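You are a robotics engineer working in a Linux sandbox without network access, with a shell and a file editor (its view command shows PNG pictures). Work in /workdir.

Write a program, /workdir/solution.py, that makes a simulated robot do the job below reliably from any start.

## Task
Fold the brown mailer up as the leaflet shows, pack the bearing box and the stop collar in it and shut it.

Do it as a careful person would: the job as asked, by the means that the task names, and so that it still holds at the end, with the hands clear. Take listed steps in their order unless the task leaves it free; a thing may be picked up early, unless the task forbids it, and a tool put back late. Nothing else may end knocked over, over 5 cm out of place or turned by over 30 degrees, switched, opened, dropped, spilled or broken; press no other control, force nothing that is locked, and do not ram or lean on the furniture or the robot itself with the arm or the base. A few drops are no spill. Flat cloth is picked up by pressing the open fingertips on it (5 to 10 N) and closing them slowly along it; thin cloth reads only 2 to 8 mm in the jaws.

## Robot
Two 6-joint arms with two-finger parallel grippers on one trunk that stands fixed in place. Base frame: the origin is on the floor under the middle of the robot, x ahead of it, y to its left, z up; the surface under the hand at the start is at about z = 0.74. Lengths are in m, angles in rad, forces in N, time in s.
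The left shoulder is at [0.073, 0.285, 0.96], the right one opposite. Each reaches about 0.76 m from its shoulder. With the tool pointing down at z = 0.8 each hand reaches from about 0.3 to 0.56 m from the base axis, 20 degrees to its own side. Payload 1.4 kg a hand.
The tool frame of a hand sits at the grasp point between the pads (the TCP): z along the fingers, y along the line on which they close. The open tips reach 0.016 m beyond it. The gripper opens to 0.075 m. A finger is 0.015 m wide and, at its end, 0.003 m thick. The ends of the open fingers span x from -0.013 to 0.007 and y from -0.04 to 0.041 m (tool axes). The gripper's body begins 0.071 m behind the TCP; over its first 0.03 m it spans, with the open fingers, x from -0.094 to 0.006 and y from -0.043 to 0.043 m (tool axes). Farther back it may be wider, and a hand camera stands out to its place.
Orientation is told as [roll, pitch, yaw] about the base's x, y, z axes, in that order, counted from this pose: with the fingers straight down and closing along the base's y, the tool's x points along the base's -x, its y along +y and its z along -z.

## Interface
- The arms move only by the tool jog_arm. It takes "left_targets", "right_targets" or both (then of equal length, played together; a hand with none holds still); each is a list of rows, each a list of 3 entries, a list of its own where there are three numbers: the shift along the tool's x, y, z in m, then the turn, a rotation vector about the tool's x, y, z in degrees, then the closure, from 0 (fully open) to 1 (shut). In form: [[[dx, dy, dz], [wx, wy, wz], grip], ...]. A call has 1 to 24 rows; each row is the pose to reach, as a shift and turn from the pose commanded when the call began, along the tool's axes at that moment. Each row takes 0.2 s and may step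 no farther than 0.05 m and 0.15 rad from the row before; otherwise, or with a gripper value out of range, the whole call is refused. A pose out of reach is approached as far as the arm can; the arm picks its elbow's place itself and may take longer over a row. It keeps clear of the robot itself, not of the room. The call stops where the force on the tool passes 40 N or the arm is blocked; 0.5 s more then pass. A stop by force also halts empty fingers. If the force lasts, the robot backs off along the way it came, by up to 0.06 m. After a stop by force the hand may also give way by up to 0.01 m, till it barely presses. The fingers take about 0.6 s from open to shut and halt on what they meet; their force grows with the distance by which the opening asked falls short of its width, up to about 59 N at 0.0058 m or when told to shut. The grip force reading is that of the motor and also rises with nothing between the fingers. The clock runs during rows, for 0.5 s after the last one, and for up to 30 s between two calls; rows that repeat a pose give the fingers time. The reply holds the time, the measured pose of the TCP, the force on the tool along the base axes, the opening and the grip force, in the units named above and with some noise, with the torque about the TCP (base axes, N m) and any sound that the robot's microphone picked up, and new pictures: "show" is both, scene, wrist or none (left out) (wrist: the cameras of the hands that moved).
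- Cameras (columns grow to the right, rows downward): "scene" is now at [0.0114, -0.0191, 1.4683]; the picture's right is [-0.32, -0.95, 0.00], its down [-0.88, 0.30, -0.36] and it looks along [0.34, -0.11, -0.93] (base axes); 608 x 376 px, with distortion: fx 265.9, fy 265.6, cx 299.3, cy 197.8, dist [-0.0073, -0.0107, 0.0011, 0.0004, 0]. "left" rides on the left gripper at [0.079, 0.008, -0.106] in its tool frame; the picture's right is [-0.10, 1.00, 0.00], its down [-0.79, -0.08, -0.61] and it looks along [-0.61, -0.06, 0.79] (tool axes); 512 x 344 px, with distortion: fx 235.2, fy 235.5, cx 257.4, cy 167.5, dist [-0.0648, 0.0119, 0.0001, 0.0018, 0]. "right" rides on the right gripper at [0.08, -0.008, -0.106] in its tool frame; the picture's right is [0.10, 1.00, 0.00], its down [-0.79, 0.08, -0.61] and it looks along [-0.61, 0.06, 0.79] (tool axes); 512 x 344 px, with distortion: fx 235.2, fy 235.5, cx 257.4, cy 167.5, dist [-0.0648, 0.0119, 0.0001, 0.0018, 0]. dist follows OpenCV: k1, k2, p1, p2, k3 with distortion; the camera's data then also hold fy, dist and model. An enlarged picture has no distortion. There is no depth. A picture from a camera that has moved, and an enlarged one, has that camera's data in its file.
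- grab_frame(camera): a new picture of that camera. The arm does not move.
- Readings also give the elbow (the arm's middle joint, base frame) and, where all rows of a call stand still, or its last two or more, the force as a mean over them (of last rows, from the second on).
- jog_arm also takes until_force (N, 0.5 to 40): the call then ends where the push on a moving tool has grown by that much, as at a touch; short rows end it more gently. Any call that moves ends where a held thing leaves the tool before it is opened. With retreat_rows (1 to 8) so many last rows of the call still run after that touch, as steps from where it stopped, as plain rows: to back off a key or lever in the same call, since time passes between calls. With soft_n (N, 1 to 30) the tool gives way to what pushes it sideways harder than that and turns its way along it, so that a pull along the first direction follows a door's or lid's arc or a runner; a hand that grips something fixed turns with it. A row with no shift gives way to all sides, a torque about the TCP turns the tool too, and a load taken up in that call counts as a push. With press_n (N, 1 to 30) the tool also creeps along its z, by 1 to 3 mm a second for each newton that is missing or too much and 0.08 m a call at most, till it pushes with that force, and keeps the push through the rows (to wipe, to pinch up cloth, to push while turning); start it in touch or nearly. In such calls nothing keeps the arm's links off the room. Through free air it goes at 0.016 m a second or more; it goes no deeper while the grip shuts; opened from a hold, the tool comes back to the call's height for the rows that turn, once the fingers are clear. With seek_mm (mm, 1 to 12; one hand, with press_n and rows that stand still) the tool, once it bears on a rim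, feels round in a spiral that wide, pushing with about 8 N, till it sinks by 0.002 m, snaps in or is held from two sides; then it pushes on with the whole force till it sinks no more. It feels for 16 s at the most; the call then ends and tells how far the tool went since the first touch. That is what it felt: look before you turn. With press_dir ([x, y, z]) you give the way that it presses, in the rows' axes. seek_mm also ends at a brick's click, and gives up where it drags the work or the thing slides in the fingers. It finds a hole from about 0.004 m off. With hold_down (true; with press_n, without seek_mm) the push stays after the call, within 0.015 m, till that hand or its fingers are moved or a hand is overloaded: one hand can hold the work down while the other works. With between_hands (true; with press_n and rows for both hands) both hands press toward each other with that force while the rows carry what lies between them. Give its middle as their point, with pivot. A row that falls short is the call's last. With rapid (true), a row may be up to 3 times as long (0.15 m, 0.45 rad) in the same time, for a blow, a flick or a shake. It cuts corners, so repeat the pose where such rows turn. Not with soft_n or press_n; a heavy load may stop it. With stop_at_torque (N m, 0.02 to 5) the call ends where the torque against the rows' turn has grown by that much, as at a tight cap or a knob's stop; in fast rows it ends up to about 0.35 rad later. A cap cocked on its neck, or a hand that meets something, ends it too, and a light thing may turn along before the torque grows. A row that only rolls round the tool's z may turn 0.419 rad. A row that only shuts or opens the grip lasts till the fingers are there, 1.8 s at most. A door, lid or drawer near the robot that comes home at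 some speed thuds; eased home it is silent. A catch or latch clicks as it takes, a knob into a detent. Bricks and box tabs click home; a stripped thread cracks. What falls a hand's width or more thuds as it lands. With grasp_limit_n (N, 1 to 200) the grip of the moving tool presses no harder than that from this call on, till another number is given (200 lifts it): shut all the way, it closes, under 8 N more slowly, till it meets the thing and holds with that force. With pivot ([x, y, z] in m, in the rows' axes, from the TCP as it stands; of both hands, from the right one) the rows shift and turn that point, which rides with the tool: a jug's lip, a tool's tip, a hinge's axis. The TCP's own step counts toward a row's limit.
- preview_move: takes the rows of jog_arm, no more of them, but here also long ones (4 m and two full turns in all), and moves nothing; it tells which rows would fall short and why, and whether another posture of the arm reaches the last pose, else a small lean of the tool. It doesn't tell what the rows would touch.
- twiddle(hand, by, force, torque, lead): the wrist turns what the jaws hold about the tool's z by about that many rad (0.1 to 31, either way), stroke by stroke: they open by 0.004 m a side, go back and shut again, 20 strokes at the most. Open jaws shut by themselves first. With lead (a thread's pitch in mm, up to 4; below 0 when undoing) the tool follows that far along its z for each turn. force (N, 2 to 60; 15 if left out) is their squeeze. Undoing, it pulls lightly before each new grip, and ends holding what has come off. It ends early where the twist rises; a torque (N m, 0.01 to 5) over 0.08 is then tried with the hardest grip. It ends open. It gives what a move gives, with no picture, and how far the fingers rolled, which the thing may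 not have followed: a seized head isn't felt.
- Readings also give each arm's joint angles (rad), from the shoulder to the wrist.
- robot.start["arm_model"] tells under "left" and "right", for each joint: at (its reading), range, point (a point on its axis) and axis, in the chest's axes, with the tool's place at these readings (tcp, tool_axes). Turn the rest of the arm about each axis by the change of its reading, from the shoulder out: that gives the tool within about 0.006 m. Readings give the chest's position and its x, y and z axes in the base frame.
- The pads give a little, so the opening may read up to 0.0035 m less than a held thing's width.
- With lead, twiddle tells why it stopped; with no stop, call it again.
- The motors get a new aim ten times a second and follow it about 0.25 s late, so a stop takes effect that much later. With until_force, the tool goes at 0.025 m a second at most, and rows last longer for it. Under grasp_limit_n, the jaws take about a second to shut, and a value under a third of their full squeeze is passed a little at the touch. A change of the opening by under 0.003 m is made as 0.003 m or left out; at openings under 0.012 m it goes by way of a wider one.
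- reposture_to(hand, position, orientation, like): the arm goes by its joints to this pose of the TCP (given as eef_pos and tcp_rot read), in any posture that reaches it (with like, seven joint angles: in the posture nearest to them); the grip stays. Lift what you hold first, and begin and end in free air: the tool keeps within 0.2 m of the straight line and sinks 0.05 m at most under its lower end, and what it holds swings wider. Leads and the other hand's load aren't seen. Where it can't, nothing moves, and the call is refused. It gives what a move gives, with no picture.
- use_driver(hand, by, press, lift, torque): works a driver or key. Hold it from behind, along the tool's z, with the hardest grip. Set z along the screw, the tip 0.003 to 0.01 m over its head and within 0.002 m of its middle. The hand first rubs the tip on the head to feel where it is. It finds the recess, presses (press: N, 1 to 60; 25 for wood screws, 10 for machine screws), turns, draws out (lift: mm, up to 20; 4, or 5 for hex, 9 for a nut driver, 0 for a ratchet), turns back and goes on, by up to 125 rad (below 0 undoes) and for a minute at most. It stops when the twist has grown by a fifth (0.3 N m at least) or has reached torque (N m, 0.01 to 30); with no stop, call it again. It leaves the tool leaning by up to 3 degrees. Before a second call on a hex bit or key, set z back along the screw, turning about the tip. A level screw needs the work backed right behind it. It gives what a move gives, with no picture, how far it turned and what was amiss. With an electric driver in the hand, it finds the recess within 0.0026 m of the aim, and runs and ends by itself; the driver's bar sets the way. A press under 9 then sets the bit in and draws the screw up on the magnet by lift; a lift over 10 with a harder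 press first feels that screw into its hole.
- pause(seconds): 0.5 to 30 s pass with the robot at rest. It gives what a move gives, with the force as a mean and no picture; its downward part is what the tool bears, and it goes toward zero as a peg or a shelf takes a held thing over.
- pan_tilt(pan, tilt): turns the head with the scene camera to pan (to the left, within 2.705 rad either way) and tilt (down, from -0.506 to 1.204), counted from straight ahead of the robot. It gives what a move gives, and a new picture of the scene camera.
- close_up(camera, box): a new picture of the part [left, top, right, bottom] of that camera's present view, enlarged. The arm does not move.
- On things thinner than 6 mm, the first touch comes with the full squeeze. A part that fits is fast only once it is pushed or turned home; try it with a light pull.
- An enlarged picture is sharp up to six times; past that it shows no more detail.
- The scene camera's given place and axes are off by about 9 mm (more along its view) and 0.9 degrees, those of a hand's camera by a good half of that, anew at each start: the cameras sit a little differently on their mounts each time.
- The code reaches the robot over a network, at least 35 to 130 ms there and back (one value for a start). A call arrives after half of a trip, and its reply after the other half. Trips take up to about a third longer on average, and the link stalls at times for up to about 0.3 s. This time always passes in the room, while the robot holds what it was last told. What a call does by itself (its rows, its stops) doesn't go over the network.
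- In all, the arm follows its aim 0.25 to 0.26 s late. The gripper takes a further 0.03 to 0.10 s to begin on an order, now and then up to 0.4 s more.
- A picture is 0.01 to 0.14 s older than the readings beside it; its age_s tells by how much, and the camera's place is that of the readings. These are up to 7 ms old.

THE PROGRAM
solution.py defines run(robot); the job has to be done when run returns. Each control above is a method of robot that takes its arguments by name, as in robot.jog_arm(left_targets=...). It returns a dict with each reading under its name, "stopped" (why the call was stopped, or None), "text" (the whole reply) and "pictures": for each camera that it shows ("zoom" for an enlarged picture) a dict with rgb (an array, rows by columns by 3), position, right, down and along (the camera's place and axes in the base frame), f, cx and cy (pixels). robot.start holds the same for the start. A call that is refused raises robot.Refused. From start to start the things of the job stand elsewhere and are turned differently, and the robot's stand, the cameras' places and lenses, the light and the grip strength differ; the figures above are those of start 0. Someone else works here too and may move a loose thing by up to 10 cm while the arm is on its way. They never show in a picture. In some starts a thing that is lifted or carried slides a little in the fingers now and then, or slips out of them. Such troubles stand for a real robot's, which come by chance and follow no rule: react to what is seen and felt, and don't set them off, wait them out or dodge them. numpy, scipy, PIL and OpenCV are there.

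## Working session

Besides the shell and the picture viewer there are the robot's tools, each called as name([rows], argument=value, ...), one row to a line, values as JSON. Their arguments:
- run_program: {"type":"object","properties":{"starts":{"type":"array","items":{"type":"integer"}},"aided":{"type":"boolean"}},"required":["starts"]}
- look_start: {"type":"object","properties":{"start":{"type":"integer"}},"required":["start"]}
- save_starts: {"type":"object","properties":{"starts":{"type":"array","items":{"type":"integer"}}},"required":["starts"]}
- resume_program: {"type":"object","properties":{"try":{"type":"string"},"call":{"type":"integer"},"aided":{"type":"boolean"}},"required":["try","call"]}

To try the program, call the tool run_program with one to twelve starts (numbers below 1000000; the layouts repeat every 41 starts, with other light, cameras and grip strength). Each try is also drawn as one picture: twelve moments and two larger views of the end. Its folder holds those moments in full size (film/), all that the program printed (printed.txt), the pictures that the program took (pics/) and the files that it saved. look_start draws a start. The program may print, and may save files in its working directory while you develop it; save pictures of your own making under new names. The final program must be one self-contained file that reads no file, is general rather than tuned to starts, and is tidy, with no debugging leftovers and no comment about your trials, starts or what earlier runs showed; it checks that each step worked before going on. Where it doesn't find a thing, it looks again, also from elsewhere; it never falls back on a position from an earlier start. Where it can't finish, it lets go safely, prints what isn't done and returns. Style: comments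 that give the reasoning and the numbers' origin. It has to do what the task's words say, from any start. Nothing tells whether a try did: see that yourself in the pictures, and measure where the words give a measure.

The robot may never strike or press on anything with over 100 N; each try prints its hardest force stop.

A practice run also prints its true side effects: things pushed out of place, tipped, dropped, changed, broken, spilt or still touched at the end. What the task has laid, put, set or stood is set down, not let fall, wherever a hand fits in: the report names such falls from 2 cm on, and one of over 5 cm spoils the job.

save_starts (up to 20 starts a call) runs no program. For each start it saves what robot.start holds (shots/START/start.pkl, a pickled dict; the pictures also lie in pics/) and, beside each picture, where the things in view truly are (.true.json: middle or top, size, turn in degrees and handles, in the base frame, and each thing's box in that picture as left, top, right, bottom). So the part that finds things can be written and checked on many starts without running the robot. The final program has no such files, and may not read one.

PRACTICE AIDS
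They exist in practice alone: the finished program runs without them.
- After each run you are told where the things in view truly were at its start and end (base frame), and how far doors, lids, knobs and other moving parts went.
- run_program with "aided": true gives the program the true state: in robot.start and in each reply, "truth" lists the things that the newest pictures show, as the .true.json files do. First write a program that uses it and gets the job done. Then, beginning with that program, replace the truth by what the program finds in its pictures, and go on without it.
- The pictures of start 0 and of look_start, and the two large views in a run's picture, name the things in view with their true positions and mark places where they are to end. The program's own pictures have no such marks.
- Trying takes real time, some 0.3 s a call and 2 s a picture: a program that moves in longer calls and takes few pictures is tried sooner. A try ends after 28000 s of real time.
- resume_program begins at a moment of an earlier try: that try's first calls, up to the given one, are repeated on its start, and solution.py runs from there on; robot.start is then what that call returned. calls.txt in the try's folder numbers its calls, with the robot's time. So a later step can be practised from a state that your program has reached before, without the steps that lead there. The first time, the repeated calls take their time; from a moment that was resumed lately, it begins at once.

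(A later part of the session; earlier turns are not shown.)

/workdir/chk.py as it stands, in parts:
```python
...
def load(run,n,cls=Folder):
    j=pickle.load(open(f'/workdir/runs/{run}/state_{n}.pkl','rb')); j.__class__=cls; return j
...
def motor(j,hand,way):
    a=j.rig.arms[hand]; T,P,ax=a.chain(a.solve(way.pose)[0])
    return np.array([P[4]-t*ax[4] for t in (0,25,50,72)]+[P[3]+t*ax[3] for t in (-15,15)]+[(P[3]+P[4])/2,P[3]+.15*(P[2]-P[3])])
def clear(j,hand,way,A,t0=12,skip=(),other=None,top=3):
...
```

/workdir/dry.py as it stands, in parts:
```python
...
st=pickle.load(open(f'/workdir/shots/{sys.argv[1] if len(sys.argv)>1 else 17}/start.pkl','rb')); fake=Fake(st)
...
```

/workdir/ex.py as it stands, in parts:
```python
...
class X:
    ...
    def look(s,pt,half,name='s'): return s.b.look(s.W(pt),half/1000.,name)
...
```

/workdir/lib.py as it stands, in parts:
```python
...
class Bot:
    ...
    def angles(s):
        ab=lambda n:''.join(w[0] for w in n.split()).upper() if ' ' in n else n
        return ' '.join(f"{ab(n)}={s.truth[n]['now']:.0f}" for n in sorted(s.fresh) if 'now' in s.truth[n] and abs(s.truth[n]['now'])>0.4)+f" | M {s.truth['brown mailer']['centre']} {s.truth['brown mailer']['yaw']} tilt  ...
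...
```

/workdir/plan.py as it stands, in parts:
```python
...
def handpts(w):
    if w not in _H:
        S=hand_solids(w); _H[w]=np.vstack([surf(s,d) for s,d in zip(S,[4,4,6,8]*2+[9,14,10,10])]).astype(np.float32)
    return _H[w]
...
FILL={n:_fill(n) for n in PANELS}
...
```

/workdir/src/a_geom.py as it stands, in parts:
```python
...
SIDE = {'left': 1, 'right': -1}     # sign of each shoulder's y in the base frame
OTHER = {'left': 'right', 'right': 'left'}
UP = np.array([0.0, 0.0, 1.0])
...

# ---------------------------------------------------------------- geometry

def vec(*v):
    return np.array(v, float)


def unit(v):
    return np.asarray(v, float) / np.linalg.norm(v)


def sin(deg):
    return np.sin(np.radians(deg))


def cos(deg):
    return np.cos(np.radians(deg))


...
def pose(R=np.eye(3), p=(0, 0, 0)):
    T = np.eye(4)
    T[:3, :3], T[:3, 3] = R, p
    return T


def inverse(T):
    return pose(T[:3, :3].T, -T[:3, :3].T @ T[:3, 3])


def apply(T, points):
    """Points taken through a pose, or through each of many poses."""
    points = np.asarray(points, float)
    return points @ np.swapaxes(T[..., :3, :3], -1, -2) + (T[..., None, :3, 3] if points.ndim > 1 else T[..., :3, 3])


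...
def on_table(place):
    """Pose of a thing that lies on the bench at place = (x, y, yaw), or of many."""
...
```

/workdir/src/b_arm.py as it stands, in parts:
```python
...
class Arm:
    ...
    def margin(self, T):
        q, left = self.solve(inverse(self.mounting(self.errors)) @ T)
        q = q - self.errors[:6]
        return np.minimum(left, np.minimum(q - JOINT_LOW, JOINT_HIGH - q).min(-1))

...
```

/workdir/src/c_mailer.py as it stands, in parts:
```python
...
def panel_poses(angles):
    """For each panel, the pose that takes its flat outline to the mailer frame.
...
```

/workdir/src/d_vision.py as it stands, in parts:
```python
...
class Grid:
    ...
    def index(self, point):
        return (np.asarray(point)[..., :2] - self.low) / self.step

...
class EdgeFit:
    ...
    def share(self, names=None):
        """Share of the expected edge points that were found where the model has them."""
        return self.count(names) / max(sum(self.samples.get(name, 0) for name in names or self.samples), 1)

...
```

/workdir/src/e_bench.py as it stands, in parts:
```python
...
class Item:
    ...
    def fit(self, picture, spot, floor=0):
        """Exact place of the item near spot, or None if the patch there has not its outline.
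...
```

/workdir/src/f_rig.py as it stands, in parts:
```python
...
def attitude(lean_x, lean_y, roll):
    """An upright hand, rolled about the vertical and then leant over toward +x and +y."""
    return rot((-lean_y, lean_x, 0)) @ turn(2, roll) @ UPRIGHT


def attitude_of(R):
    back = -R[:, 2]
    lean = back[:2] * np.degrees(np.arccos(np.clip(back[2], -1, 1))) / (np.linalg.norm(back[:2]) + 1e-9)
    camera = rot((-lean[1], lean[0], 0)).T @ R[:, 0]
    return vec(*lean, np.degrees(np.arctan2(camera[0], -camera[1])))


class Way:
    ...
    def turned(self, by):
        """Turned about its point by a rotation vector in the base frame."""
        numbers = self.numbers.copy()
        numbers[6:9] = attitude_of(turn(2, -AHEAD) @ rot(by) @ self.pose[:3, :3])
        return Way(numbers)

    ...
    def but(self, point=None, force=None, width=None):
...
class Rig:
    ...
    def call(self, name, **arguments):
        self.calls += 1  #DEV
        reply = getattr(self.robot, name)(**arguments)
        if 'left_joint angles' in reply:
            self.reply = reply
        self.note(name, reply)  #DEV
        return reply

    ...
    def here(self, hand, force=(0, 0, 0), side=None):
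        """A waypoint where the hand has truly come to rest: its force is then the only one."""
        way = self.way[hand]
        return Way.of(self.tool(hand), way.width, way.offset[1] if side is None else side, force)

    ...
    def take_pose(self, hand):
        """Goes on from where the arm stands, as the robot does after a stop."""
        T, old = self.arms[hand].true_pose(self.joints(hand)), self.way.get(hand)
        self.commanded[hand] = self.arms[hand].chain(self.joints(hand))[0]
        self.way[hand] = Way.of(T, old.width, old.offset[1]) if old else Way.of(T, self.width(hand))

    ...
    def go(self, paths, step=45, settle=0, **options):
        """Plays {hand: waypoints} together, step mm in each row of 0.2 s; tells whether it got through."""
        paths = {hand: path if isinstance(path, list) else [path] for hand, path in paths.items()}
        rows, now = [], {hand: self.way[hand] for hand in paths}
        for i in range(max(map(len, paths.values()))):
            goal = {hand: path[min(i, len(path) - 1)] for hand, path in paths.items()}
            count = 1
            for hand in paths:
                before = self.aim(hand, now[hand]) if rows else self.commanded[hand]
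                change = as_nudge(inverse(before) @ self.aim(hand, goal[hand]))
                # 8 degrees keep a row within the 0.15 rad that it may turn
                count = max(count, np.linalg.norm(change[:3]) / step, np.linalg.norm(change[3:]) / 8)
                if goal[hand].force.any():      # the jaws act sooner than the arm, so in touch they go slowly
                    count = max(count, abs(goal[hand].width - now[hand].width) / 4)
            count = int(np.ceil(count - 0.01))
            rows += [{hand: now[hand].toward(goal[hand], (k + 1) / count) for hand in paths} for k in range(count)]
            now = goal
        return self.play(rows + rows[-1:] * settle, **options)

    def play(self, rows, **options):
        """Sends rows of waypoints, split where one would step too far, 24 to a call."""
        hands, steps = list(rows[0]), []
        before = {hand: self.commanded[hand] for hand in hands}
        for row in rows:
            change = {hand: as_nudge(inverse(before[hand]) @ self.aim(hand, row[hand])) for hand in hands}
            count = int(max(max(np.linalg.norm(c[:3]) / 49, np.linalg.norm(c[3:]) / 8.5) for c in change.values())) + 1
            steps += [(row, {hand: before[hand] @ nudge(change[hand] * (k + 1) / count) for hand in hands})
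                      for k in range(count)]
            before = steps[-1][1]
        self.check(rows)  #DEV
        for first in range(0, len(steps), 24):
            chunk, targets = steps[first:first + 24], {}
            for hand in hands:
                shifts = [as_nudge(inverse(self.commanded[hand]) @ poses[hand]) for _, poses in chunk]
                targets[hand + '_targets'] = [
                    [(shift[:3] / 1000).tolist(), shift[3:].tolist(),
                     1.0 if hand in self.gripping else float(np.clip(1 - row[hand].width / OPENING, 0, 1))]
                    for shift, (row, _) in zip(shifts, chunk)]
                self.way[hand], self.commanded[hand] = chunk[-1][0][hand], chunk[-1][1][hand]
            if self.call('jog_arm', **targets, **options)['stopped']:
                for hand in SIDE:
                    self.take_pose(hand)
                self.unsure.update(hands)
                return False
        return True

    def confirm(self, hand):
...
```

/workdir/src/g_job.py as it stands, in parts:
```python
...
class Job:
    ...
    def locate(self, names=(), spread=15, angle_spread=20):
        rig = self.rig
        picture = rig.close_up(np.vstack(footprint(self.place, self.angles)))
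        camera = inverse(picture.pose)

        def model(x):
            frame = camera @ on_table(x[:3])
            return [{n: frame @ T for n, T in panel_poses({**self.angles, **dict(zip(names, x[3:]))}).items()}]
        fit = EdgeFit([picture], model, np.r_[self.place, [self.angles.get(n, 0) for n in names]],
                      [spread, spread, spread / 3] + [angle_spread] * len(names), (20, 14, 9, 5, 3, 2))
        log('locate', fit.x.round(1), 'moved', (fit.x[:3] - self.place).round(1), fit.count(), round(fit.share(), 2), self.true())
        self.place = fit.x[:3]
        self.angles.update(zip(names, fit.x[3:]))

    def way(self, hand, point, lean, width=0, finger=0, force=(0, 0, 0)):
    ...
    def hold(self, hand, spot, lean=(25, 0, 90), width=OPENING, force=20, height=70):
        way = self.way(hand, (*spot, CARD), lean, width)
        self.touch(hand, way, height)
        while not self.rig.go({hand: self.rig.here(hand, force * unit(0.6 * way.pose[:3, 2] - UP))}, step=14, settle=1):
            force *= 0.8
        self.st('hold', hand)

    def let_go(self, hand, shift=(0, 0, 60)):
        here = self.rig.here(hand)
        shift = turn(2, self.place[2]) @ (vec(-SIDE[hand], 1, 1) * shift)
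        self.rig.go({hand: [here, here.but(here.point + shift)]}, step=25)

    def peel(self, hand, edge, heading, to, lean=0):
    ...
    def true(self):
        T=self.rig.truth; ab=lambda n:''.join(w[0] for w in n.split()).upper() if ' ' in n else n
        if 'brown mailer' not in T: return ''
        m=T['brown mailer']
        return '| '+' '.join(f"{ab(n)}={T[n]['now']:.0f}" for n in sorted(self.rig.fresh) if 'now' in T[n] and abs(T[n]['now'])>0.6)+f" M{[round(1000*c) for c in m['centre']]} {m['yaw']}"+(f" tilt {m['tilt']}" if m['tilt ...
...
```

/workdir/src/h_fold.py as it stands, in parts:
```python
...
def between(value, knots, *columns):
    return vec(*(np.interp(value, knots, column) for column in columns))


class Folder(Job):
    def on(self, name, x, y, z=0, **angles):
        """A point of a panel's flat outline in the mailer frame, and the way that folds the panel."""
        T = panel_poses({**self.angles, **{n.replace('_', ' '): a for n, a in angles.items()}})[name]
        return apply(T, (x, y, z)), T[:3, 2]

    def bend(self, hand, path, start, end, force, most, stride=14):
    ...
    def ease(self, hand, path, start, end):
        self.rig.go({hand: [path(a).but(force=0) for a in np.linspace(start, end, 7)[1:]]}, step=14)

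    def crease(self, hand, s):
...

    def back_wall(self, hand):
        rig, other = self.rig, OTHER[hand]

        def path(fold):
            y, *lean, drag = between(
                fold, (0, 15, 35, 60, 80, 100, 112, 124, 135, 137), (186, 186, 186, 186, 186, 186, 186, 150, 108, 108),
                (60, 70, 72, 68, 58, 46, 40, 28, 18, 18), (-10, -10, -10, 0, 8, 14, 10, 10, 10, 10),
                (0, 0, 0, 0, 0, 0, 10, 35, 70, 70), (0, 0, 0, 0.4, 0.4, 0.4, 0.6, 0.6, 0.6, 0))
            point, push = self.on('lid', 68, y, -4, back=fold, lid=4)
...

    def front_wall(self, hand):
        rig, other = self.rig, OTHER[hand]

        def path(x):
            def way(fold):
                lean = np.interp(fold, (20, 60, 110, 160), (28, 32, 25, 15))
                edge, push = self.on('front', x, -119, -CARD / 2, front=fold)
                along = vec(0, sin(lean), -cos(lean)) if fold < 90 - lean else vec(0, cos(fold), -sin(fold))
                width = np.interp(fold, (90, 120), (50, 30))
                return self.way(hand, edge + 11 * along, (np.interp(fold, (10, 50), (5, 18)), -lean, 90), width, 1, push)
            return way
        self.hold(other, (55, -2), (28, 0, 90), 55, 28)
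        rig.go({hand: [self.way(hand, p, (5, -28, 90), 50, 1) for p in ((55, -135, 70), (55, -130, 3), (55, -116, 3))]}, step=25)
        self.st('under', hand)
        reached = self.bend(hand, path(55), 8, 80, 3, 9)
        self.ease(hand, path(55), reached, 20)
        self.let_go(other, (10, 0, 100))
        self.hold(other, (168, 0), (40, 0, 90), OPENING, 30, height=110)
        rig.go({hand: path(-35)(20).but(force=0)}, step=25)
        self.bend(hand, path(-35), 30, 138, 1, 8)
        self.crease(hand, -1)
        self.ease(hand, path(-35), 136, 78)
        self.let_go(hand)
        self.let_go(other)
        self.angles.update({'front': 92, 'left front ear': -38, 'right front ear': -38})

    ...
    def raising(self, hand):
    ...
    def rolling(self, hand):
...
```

View /workdir/v/m.png

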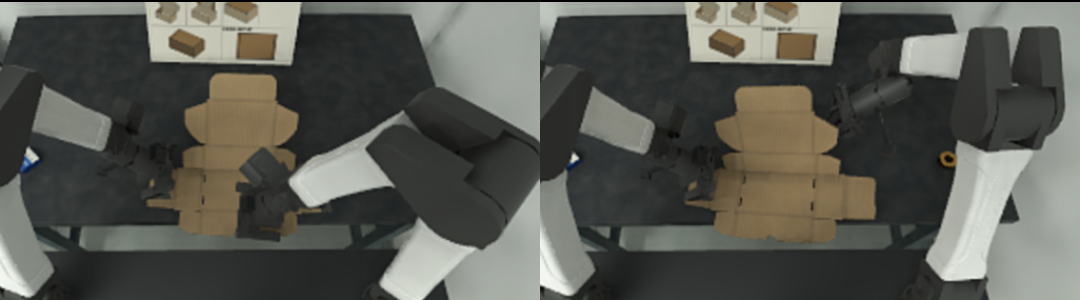

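```bash
cd /workdir
python3 - <<'E'
p='src/a_geom.py'; s=open(p).read()
s=s.replace('''

# ---------------------------------------------------------------- geometry''','''

class Missed(Exception):
    """A move went otherwise than planned; the step may be tried again after a look."""


# ---------------------------------------------------------------- geometry''')
open(p,'w').write(s)
p='src/f_rig.py'; s=open(p).read()
s=s.replace('''            if self.call('jog_arm', **targets, **options)['stopped']:
                for hand in SIDE:
                    self.take_pose(hand)
                self.unsure.update(hands)
                return False
        return True
''','''            reply = self.call('jog_arm', **targets, **options)
            short = [hand for hand in hands if f'{hand} hand out of reach' in reply['text']]
            if reply['stopped'] or short:
                for hand in SIDE if reply['stopped'] else short:
                    self.take_pose(hand)
                    self.unsure.add(hand)
                raise Missed(reply['stopped'] or 'a pose was out of reach')
''').replace("step mm in each row of 0.2 s; tells whether it got through.","step mm in each row of 0.2 s.").replace("        return self.play(rows + rows[-1:] * settle","        self.play(rows + rows[-1:] * settle")
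open(p,'w').write(s)
p='src/g_job.py'; s=open(p).read()
s=s.replace('''        while not self.rig.go({hand: self.rig.here(hand, force * unit(0.6 * way.pose[:3, 2] - UP))}, step=14, settle=1):
            force *= 0.8
''','''        self.rig.go({hand: self.rig.here(hand, force * unit(0.6 * way.pose[:3, 2] - UP))}, step=14, settle=1)
''')
s=s.replace("self.true())\n        self.place = fit.x[:3]","self.true())\n        if fit.share() < 0.25:\n            raise Missed('the mailer is not where it was')\n        self.place = fit.x[:3]")
open(p,'w').write(s)
p='src/h_fold.py'; s=open(p).read()
a=s.index("    def back_wall("); b=s.index("    def front_wall")
s=s[:a]+'''    def behind_lid(self, hand):
        def path(fold):
            y, *lean, drag = between(
                fold, (0, 15, 35, 60, 80, 100, 112, 124, 135, 137), (186, 186, 186, 186, 186, 186, 186, 150, 108, 108),
                (60, 70, 72, 68, 58, 46, 40, 28, 18, 18), (-10, -10, -10, 0, 8, 14, 10, 10, 10, 10),
                (0, 0, 0, 0, 0, 0, 10, 35, 70, 70), (0, 0, 0, 0.4, 0.4, 0.4, 0.6, 0.6, 0.6, 0))
            point, push = self.on('lid', 68, y, -4, back=fold, lid=4)
            return self.way(hand, point, lean, 0, 0, unit(push - drag * vec(0, cos(fold), sin(fold))))
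        return path

    def lift_back(self, hand):
        rig, other, path = self.rig, OTHER[hand], self.behind_lid(hand)
        self.peel(hand, (134.5, 186), 0, 32, 25)
        rig.go({hand: self.way(hand, (160, 186, 70), (50, -10, 0))})
        self.hold(other, (20, -14), (30, -16, 90), 0, 24)
        rig.go({hand: [self.way(hand, (x, 186, z), (lean, -10, 0), 0, 0, (-push, 0, 0.7 * push)) for x, z, lean, push in
                       ((150, 20, 55, 0), (145, 2, 55, 0), (118, 2, 55, 0), (92, 3, 57, 1.5), (66, 8, 60, 2))]}, step=15)
        self.st('under', hand)
        reached = self.bend(hand, path, 8, 100, 2, 6)
        self.ease(hand, path, reached, 34)
        self.let_go(other, (130, -20, 110))
        self.let_go(hand, (110, 0, 10))
        self.angles.update({'back': 50, hand + ' wing': 20})

    def back_wall(self, hand):
        rig, other, path = self.rig, OTHER[hand], self.behind_lid(hand)
        self.hold(other, (168, 0), (40, 0, 90), OPENING, 30)
        start = path(36).but(force=0)
        rig.go({hand: [self.way(hand, (180, 40, 110), (40, -10, 40)), self.way(hand, (170, 165, 76), (70, -10, 0)), start]})
        self.bend(hand, path, 44, 134, 0.5, 6, 12)
        self.crease(hand, 1)
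        self.ease(hand, path, 136, 80)
        self.let_go(hand, (100, 10, 20))
        self.let_go(other, (30, -10, 60))
        self.angles.update({'back': 92, 'left back ear': -38, 'right back ear': -38})

'''+s[b:]
open(p,'w').write(s)
E
cat > p4.py <<'E'
from chk import *
j=load('048_start17',133); j.place=vec(425,0,-90)
A={'back':98,'lid':2,'right wing':22,'left back ear':-38,'right back ear':-38,'front':13}
for spot,lean,w in (((55,-2),(28,0,90),55),((55,-2),(38,0,90),55),((55,-10),(38,0,90),40),((50,0),(34,-14,90),0),((30,5),(34,-14,90),0),((60,10),(40,-16,90),0),((60,10),(40,-20,60),0)):
    for z in (3,40): print(spot,lean,w,clear(j,'left',j.way('left',(*spot,z),lean,w),{**A,'front':13 if z>3 else 83},t0=25,skip=('base',),top=4))
for pl in ((425,0,-90),(425,-50,-90),(415,-50,-100)):
  j.place=vec(*pl); print(pl,[round(j.rig.arms['right'].margin(j.behind_lid('right')(a).pose)) for a in (36,44,60,80,100,112,124,136)])
E
python3 p4.py
```

```text
(55, -2) (28, 0, 90) 55 [-55  -2   3] [-28   0 -90] m:tuck=-21 LW=-1@104 lid=-1@111 LBE=-1@83 | tab=33 ik=60
(55, -2) (28, 0, 90) 55 [-55  -2  40] [-28   0 -90] m:tuck=-12 lid=-1@68 tuck=-1@138 LW=-0@80 | tab=70 ik=59
(55, -2) (38, 0, 90) 55 [-55  -2   3] [-38   0 -90] m:LW=-5 lid=-1@84 LBE=-1@84 LW=-1@99 | tab=29 ik=51
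(55, -2) (38, 0, 90) 55 [-55  -2  40] [-38   0 -90] lid=-1@71 LW=-1@80 tuck=1@149 m:tuck=9 | tab=66 ik=51
(55, -10) (38, 0, 90) 40 [-55 -10   3] [-38   0 -90] m:LW=-2 lid=-1@140 LW=4@111 LFE=5@81 | tab=29 ik=52
(55, -10) (38, 0, 90) 40 [-55 -10  40] [-38   0 -90] lid=-1@100 LW=-1@109 tuck=3@141 m:tuck=6 | tab=66 ik=52
(50, 0) (34, -14, 90) 0 [-50   0   3] [-34 -14 -90] m:tuck=-21 front=-1@93 LFE=-0@95 lid=14@131 | tab=31 ik=54
(50, 0) (34, -14, 90) 0 [-50   0  40] [-34 -14 -90] m:tuck=-6 lid=8@131 tuck=9@134 LW=10@91 | tab=68 ik=56
(30, 5) (34, -14, 90) 0 [-30   5   3] [-34 -14 -90] m:tuck=-26 front=2@104 LFE=7@104 lid=9@131 | tab=31 ik=58
(30, 5) (34, -14, 90) 0 [-30   5  40] [-34 -14 -90] m:tuck=-12 lid=3@131 tuck=4@134 LW=6@91 | tab=68 ik=59
(60, 10) (40, -16, 90) 0 [-60  10   3] [-40 -16 -90] LFE=4@104 m:tuck=5 front=7@98 lid=9@131 | tab=14 ik=51
(60, 10) (40, -16, 90) 0 [-60  10  40] [-40 -16 -90] lid=2@131 tuck=3@134 LW=3@95 m:tuck=17 | tab=51 ik=51
(60, 10) (40, -20, 60) 0 [-60  10   3] [-40 -20 -60] LW=-1@133 lid=-0@135 LFE=4@96 front=5@91 | tab=11 ik=51
(60, 10) (40, -20, 60) 0 [-60  10  40] [-40 -20 -60] lid=-0@124 LW=-0@122 tuck=1@134 m:tuck=25 | tab=48 ik=52
(425, 0, -90) [19, 16, 12, 9, 10, 24, 24, 21]
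(425, -50, -90) [10, 4, -5, 1, 4, 19, 23, 24]
(415, -50, -100) [20, 20, 21, 29, 27, 37, 36, 34]
```

```bash
cd /workdir; cat >> chk.py <<'E'
_T={}
def gap(j,hand,way,As,t0=20,skip=('base',),other=None,detail=False):
    """least clearance of hand, motor from the card in all states As, table, shelf, 3*IK margin"""
    key=repr((As,skip))
    if key not in _T: _T[key]=cKDTree(np.vstack([apply(T,FILL[n][::3]) for A in As for n,T in panel_poses(A).items() if n not in skip]))
    F=inverse(on_table(j.place)); W=apply(way.pose,handpts(int(round(way.width/5)*5))[::2]); H=apply(F,W); t=np.linalg.norm(W-way.point,axis=1)
    d={'card':_T[key].query(H[t>t0],distance_upper_bound=50)[0].min()-1.5,'motor':_T[key].query(apply(F,motor(j,hand,way)))[0].min()-33,'tab':H[t>50,2].min(),
       'shelf':np.linalg.norm(np.maximum(np.maximum(SHELF.min(0)-W,W-SHELF.max(0)),0),axis=1).min()-10,'ik':3*j.rig.arms[hand].margin(way.pose)}
    if other is not None: d['hands']=other.query(W,distance_upper_bound=60)[0].min()-10
    return {k:round(min(v,99)) for k,v in d.items()} if detail else min(d.values())
def body(j,hand,ways):
    return cKDTree(np.vstack([apply(w.pose,handpts(int(round(w.width/5)*5))[::2]) for w in ways]))
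E
cat > p4.py <<'E'
from chk import *
from itertools import product
j=load('048_start17',133); j.place=vec(430,0,-90)
E={f'{h} {w} ear':88 for h in SIDE for w in ('front','back')}
A={**E,'back':92,'lid':3,'right wing':22,'front':92}; j.angles=A
p=j.raising('left')
for a in (0,20,45,70,95):
    print('raise',a,clear(j,'left',p(a),{**A,'left outer':a,'left top':8,'left inner':14},t0=25,skip=('left inner','left top')))
q=j.rolling('left')
for a in (25,60,90,120,150,180):
    print('roll',a,round(q(a).width),clear(j,'left',q(a),{**A,'left outer':92,'left top':a/2,'left inner':a/2},t0=10,skip=('left inner','left top')))
oth=body(j,'left',[p(a) for a in (45,70,95)])
As=[A,{**A,'left outer':93,'left top':16,'left inner':18}]
res=[]
for x,y,lx,ly,r in product((20,40,60),(0,15,30),(10,20,30),(-20,-28,-36),(30,60,90,120)):
    w=j.way('right',(x,y,3),(lx,ly,r)); res.append((gap(j,'right',w,As,other=oth),x,y,lx,ly,r))
for r in sorted(res)[::-1][:8]: print(np.round(r).astype(int),gap(j,'right',j.way('right',(*r[1:3],3),r[3:]),As,other=oth,detail=True))
E
python3 p4.py
```

```text
raise 0 [-216   -8    4] [-52  -9   4]  | tab=15 ik=34
raise 20 [-197   -8   58] [-51 -14   6]  | tab=68 ik=34
raise 45 [-162   -8   94] [-48 -20   8]  | tab=105 ik=39
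raise 70 [-117   -8  110] [-44 -21   8] LW=31@60 LO=35@29 | tab=104 ik=46
raise 95 [-71  -8 106] [-40 -22   8] LW=21@83 LFE=23@59 LO=23@56 | tab=65 ik=50
roll 25 54 [-68  -8 104] [-40 -22   8] LO=16@55 LFE=20@55 LW=20@87 | tab=67 ik=50
roll 60 66 [-47 -14  86] [-34 -25   8] LO=7@66 LFE=7@66 LW=11@128 | tab=44 ik=47
roll 90 52 [-49 -20  71] [-23 -27   6] LO=3@52 LFE=3@52 tuck=13@126 | tab=45 ik=48
roll 120 44 [-54 -20  52] [-13 -26   3] LO=3@44 LFE=4@44 lid=14@126 | tab=47 ik=54
roll 150 30 [-66 -20  35] [ -5 -26   1] LO=2@30 LFE=3@31 front=11@43 | tab=59 ik=58
roll 180 11 [-84 -20  26] [  0 -26   0] LO=1@12 LFE=2@17 front=7@48 | tab=66 ik=60
[  4  40   0  10 -20  90] {'card': 4, 'motor': 22, 'tab': 39, 'shelf': 99, 'ik': 99, 'hands': 21}
[  3  60   0  10 -20  90] {'card': 3, 'motor': 20, 'tab': 39, 'shelf': 99, 'ik': 99, 'hands': 41}
[  2  40   0  20 -28  30] {'card': 2, 'motor': 11, 'tab': 38, 'shelf': 99, 'ik': 99, 'hands': 99}
[  2  20   0  20 -20  90] {'card': 2, 'motor': 24, 'tab': 43, 'shelf': 99, 'ik': 99, 'hands': 19}
[  2  40  30  20 -28  90] {'card': 2, 'motor': 19, 'tab': 39, 'shelf': 99, 'ik': 99, 'hands': 38}
[  2  40   0  20 -20  90] {'card': 2, 'motor': 22, 'tab': 43, 'shelf': 99, 'ik': 99, 'hands': 38}
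[  2  40   0  10 -28  30] {'card': 2, 'motor': 10, 'tab': 43, 'shelf': 99, 'ik': 99, 'hands': 34}
[  2  60  30  10 -20 120] {'card': 2, 'motor': 11, 'tab': 31, 'shelf': 99, 'ik': 99, 'hands': 36}
```

```bash
cd /workdir; cat > p4.py <<'E'
from chk import *
from itertools import product
j=load('048_start17',133); j.place=vec(430,0,-90)
E={f'{h} {w} ear':88 for h in SIDE for w in ('front','back')}
A={**E,'back':92,'lid':3,'right wing':22,'front':92}; j.angles=A
def peelway(hand,y,lean,tilt,W=64):
    edge,heading=vec(223,y,0),0; out=vec(1,0,0)
    level = rot(lean * out) @ attitude(0, 0, heading)
    middle = edge + (4 - W / 2) * out + (CARD / 2 + 6 * abs(sin(lean))) * UP
    down = j.way(hand, middle, attitude_of(rot(-2.5 * np.cross(out, UP)) @ level), W)
    side=-SIDE[hand]; hinge=np.cross(-side * down.pose[:3, 1], UP)
    return Way.of(down.pose,W,side*W/2).turned(tilt*hinge)
for h in SIDE:
  for y,lean in ((-3,12),(-3,22),(-8,28)):
    for tilt in (0,30,38): print(h,y,lean,tilt,clear(j,h,peelway(h,y,lean,tilt),A,t0=30,skip=(h+' inner',h+' outer',h+' top')))
for x,lx,ly,w in ((50,25,0,30),(50,25,0,5),(50,10,0,5),(60,35,0,5),(30,30,0,5)):
    print(clear(j,'right',j.way('right',(x,-56.5,36),(lx,ly,90),w),A,t0=30,skip=('front',)))
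E
python3 p4.py
```

```text
left -3 12 0 [-163   -3    4] [ -2 -12   0] LW=13@106 | tab=-0 ik=66
left -3 12 30 [-163   -3    4] [ 27 -12  -3] m:tuck=-28 LW=-1@129 LBE=10@105 | tab=34 ik=44
left -3 12 38 [-163   -3    4] [ 35 -13  -4] m:lid=-34 LW=-1@121 LBE=-0@97 | tab=34 ik=36
left -3 22 0 [-163   -3    5] [ -2 -22   0] LW=7@126 | tab=-0 ik=53
left -3 22 30 [-163   -3    5] [ 26 -23  -5] m:tuck=-24 LW=-1@121 lid=6@126 | tab=34 ik=55
left -3 22 38 [-163   -3    5] [ 34 -23  -7] m:tuck=-21 LW=-1@136 LBE=-0@97 | tab=32 ik=48
left -8 28 0 [-163   -8    6] [ -2 -28   1] LW=13@126 | tab=-0 ik=45
left -8 28 30 [-163   -8    6] [ 25 -29  -7] m:tuck=2 LW=12@123 LFE=12@87 | tab=34 ik=52
left -8 28 38 [-163   -8    6] [ 32 -30  -9] LFE=2@87 m:tuck=4 LBE=4@94 | tab=30 ik=45
right -3 12 0 [163  -3   4] [  2 -12   0] RW=13@103 | tab=-0 ik=62
right -3 12 30 [163  -3   4] [-27 -12   3] m:tuck=-28 RW=-0@109 lid=10@182 | tab=34 ik=41
right -3 12 38 [163  -3   4] [-35 -13   4] m:lid=-34 RW=-1@148 RBE=0@97 | tab=34 ik=33
right -3 22 0 [163  -3   5] [  2 -22   0] RW=12@106 | tab=-0 ik=56
right -3 22 30 [163  -3   5] [-26 -23   5] m:tuck=-24 RW=-1@117 lid=6@126 | tab=34 ik=55
right -3 22 38 [163  -3   5] [-34 -23   7] m:tuck=-21 RW=-1@109 RBE=-0@97 | tab=32 ik=47
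right -8 28 0 [163  -8   6] [  2 -28  -1] RW=10@115 | tab=-0 ik=48
right -8 28 30 [163  -8   6] [-25 -29   7] RW=-0@127 m:tuck=2 RFE=12@87 | tab=34 ik=52
right -8 28 38 [163  -8   6] [-32 -30   9] RW=-1@140 RFE=2@87 m:tuck=4 | tab=30 ik=45
[ 50 -56  36] [25  0 90] m:tuck=4 RFE=18@46 | tab=73 ik=60
[ 50 -56  36] [25  0 90] m:tuck=4 RFE=18@43 | tab=78 ik=60
[ 50 -56  36] [10  0 90] m:tuck=6 RFE=27@36 | tab=78 ik=46
[ 60 -56  36] [35  0 90] RFE=2@42 m:tuck=10 | tab=70 ik=56
[ 30 -56  36] [30  0 90] m:tuck=5 RFE=31@54 | tab=76 ik=62
```

```bash
cd /workdir
cat > p4.py <<'E'
from chk import *
from itertools import product
j=load('048_start17',133); j.place=vec(425,0,-90)
A={'back':156,'lid':-56,'right wing':22,'front':40,'left back ear':-60,'right back ear':-60,'left inner':14,'right inner':14}; j.angles=A
res=[]
for x,lx,ly,r in product((20,40),(5,15,25),(10,16,22),(60,75,90)):
    p,_=j.on('back',x,106,-3); w=j.way('right',p,(lx,ly,r)); res.append((gap(j,'right',w,[A],t0=12,skip=('base','back')),x,lx,ly,r,w))
res.sort(key=lambda r:-r[0])
for r in res[:5]: print(np.round(r[:5]),gap(j,'right',r[5],[A],t0=12,skip=('base','back'),detail=True))
oth=body(j,'right',[res[0][5]])
for lid in (8,0,-20,-40,-56):
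    B={**A,'lid':lid,'tuck':-4}; j.angles=B; p,_=j.on('tuck',55,255,4); res=[]
    for lx,ly,r in product((50,62,74,86),(-10,-25,-40),(-60,-30,0,30,60,90,120)):
        w=j.way('left',p,(lx,ly,r)); res.append((gap(j,'left',w,[B],t0=32,other=oth),lx,ly,r,w))
    res.sort(key=lambda r:-r[0]); print(lid,p.round(),[tuple(np.round(r[:4]).astype(int).tolist()) for r in res[:6]],gap(j,'left',res[0][4],[B],t0=32,other=oth,detail=True))
E
python3 p4.py
```

```text
[12. 40. 25. 22. 90.] {'card': 12, 'motor': 78, 'tab': 58, 'shelf': 99, 'ik': 24}
[12. 20. 25. 22. 90.] {'card': 12, 'motor': 78, 'tab': 58, 'shelf': 99, 'ik': 12}
[10. 40. 25. 16. 60.] {'card': 10, 'motor': 80, 'tab': 59, 'shelf': 99, 'ik': 51}
[ 8. 20. 25. 16. 60.] {'card': 8, 'motor': 80, 'tab': 59, 'shelf': 99, 'ik': 37}
[ 7. 40. 15. 16. 75.] {'card': 7, 'motor': 72, 'tab': 60, 'shelf': 99, 'ik': 24}
8 [  55. -132.   62.] [(13, 50, -10, 90), (12, 50, -10, 60), (12, 62, -10, 90), (11, 74, -10, 30), (11, 50, -10, 30), (11, 62, -10, 60)] {'card': 13, 'motor': 99, 'tab': 55, 'shelf': 49, 'ik': 62, 'hands': 99}
0 [  55. -126.   80.] [(11, 50, -10, 90), (11, 50, -10, 60), (11, 74, -10, 60), (11, 74, -10, 30), (10, 62, -10, 60), (10, 50, -10, 30)] {'card': 11, 'motor': 99, 'tab': 72, 'shelf': 57, 'ik': 70, 'hands': 99}
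-20 [  55. -100.  120.] [(10, 74, -10, 30), (10, 74, -10, 0), (10, 62, -10, 0), (10, 62, -10, 30), (9, 50, -10, 60), (9, 62, -10, -30)] {'card': 10, 'motor': 99, 'tab': 79, 'shelf': 48, 'ik': 68, 'hands': 99}
-40 [ 55. -63. 148.] [(11, 62, -40, 120), (10, 62, -40, -60), (10, 62, -10, 0), (9, 50, -40, 120), (9, 86, -10, 0), (9, 74, -25, 120)] {'card': 11, 'motor': 99, 'tab': 99, 'shelf': 31, 'ik': 25, 'hands': 99}
-56 [ 55. -27. 160.] [(14, 62, -40, 90), (14, 74, -40, 90), (14, 50, -40, 90), (14, 62, -40, 120), (13, 50, -40, 120), (11, 74, -25, 120)] {'card': 14, 'motor': 99, 'tab': 99, 'shelf': 93, 'ik': 59, 'hands': 99}
```

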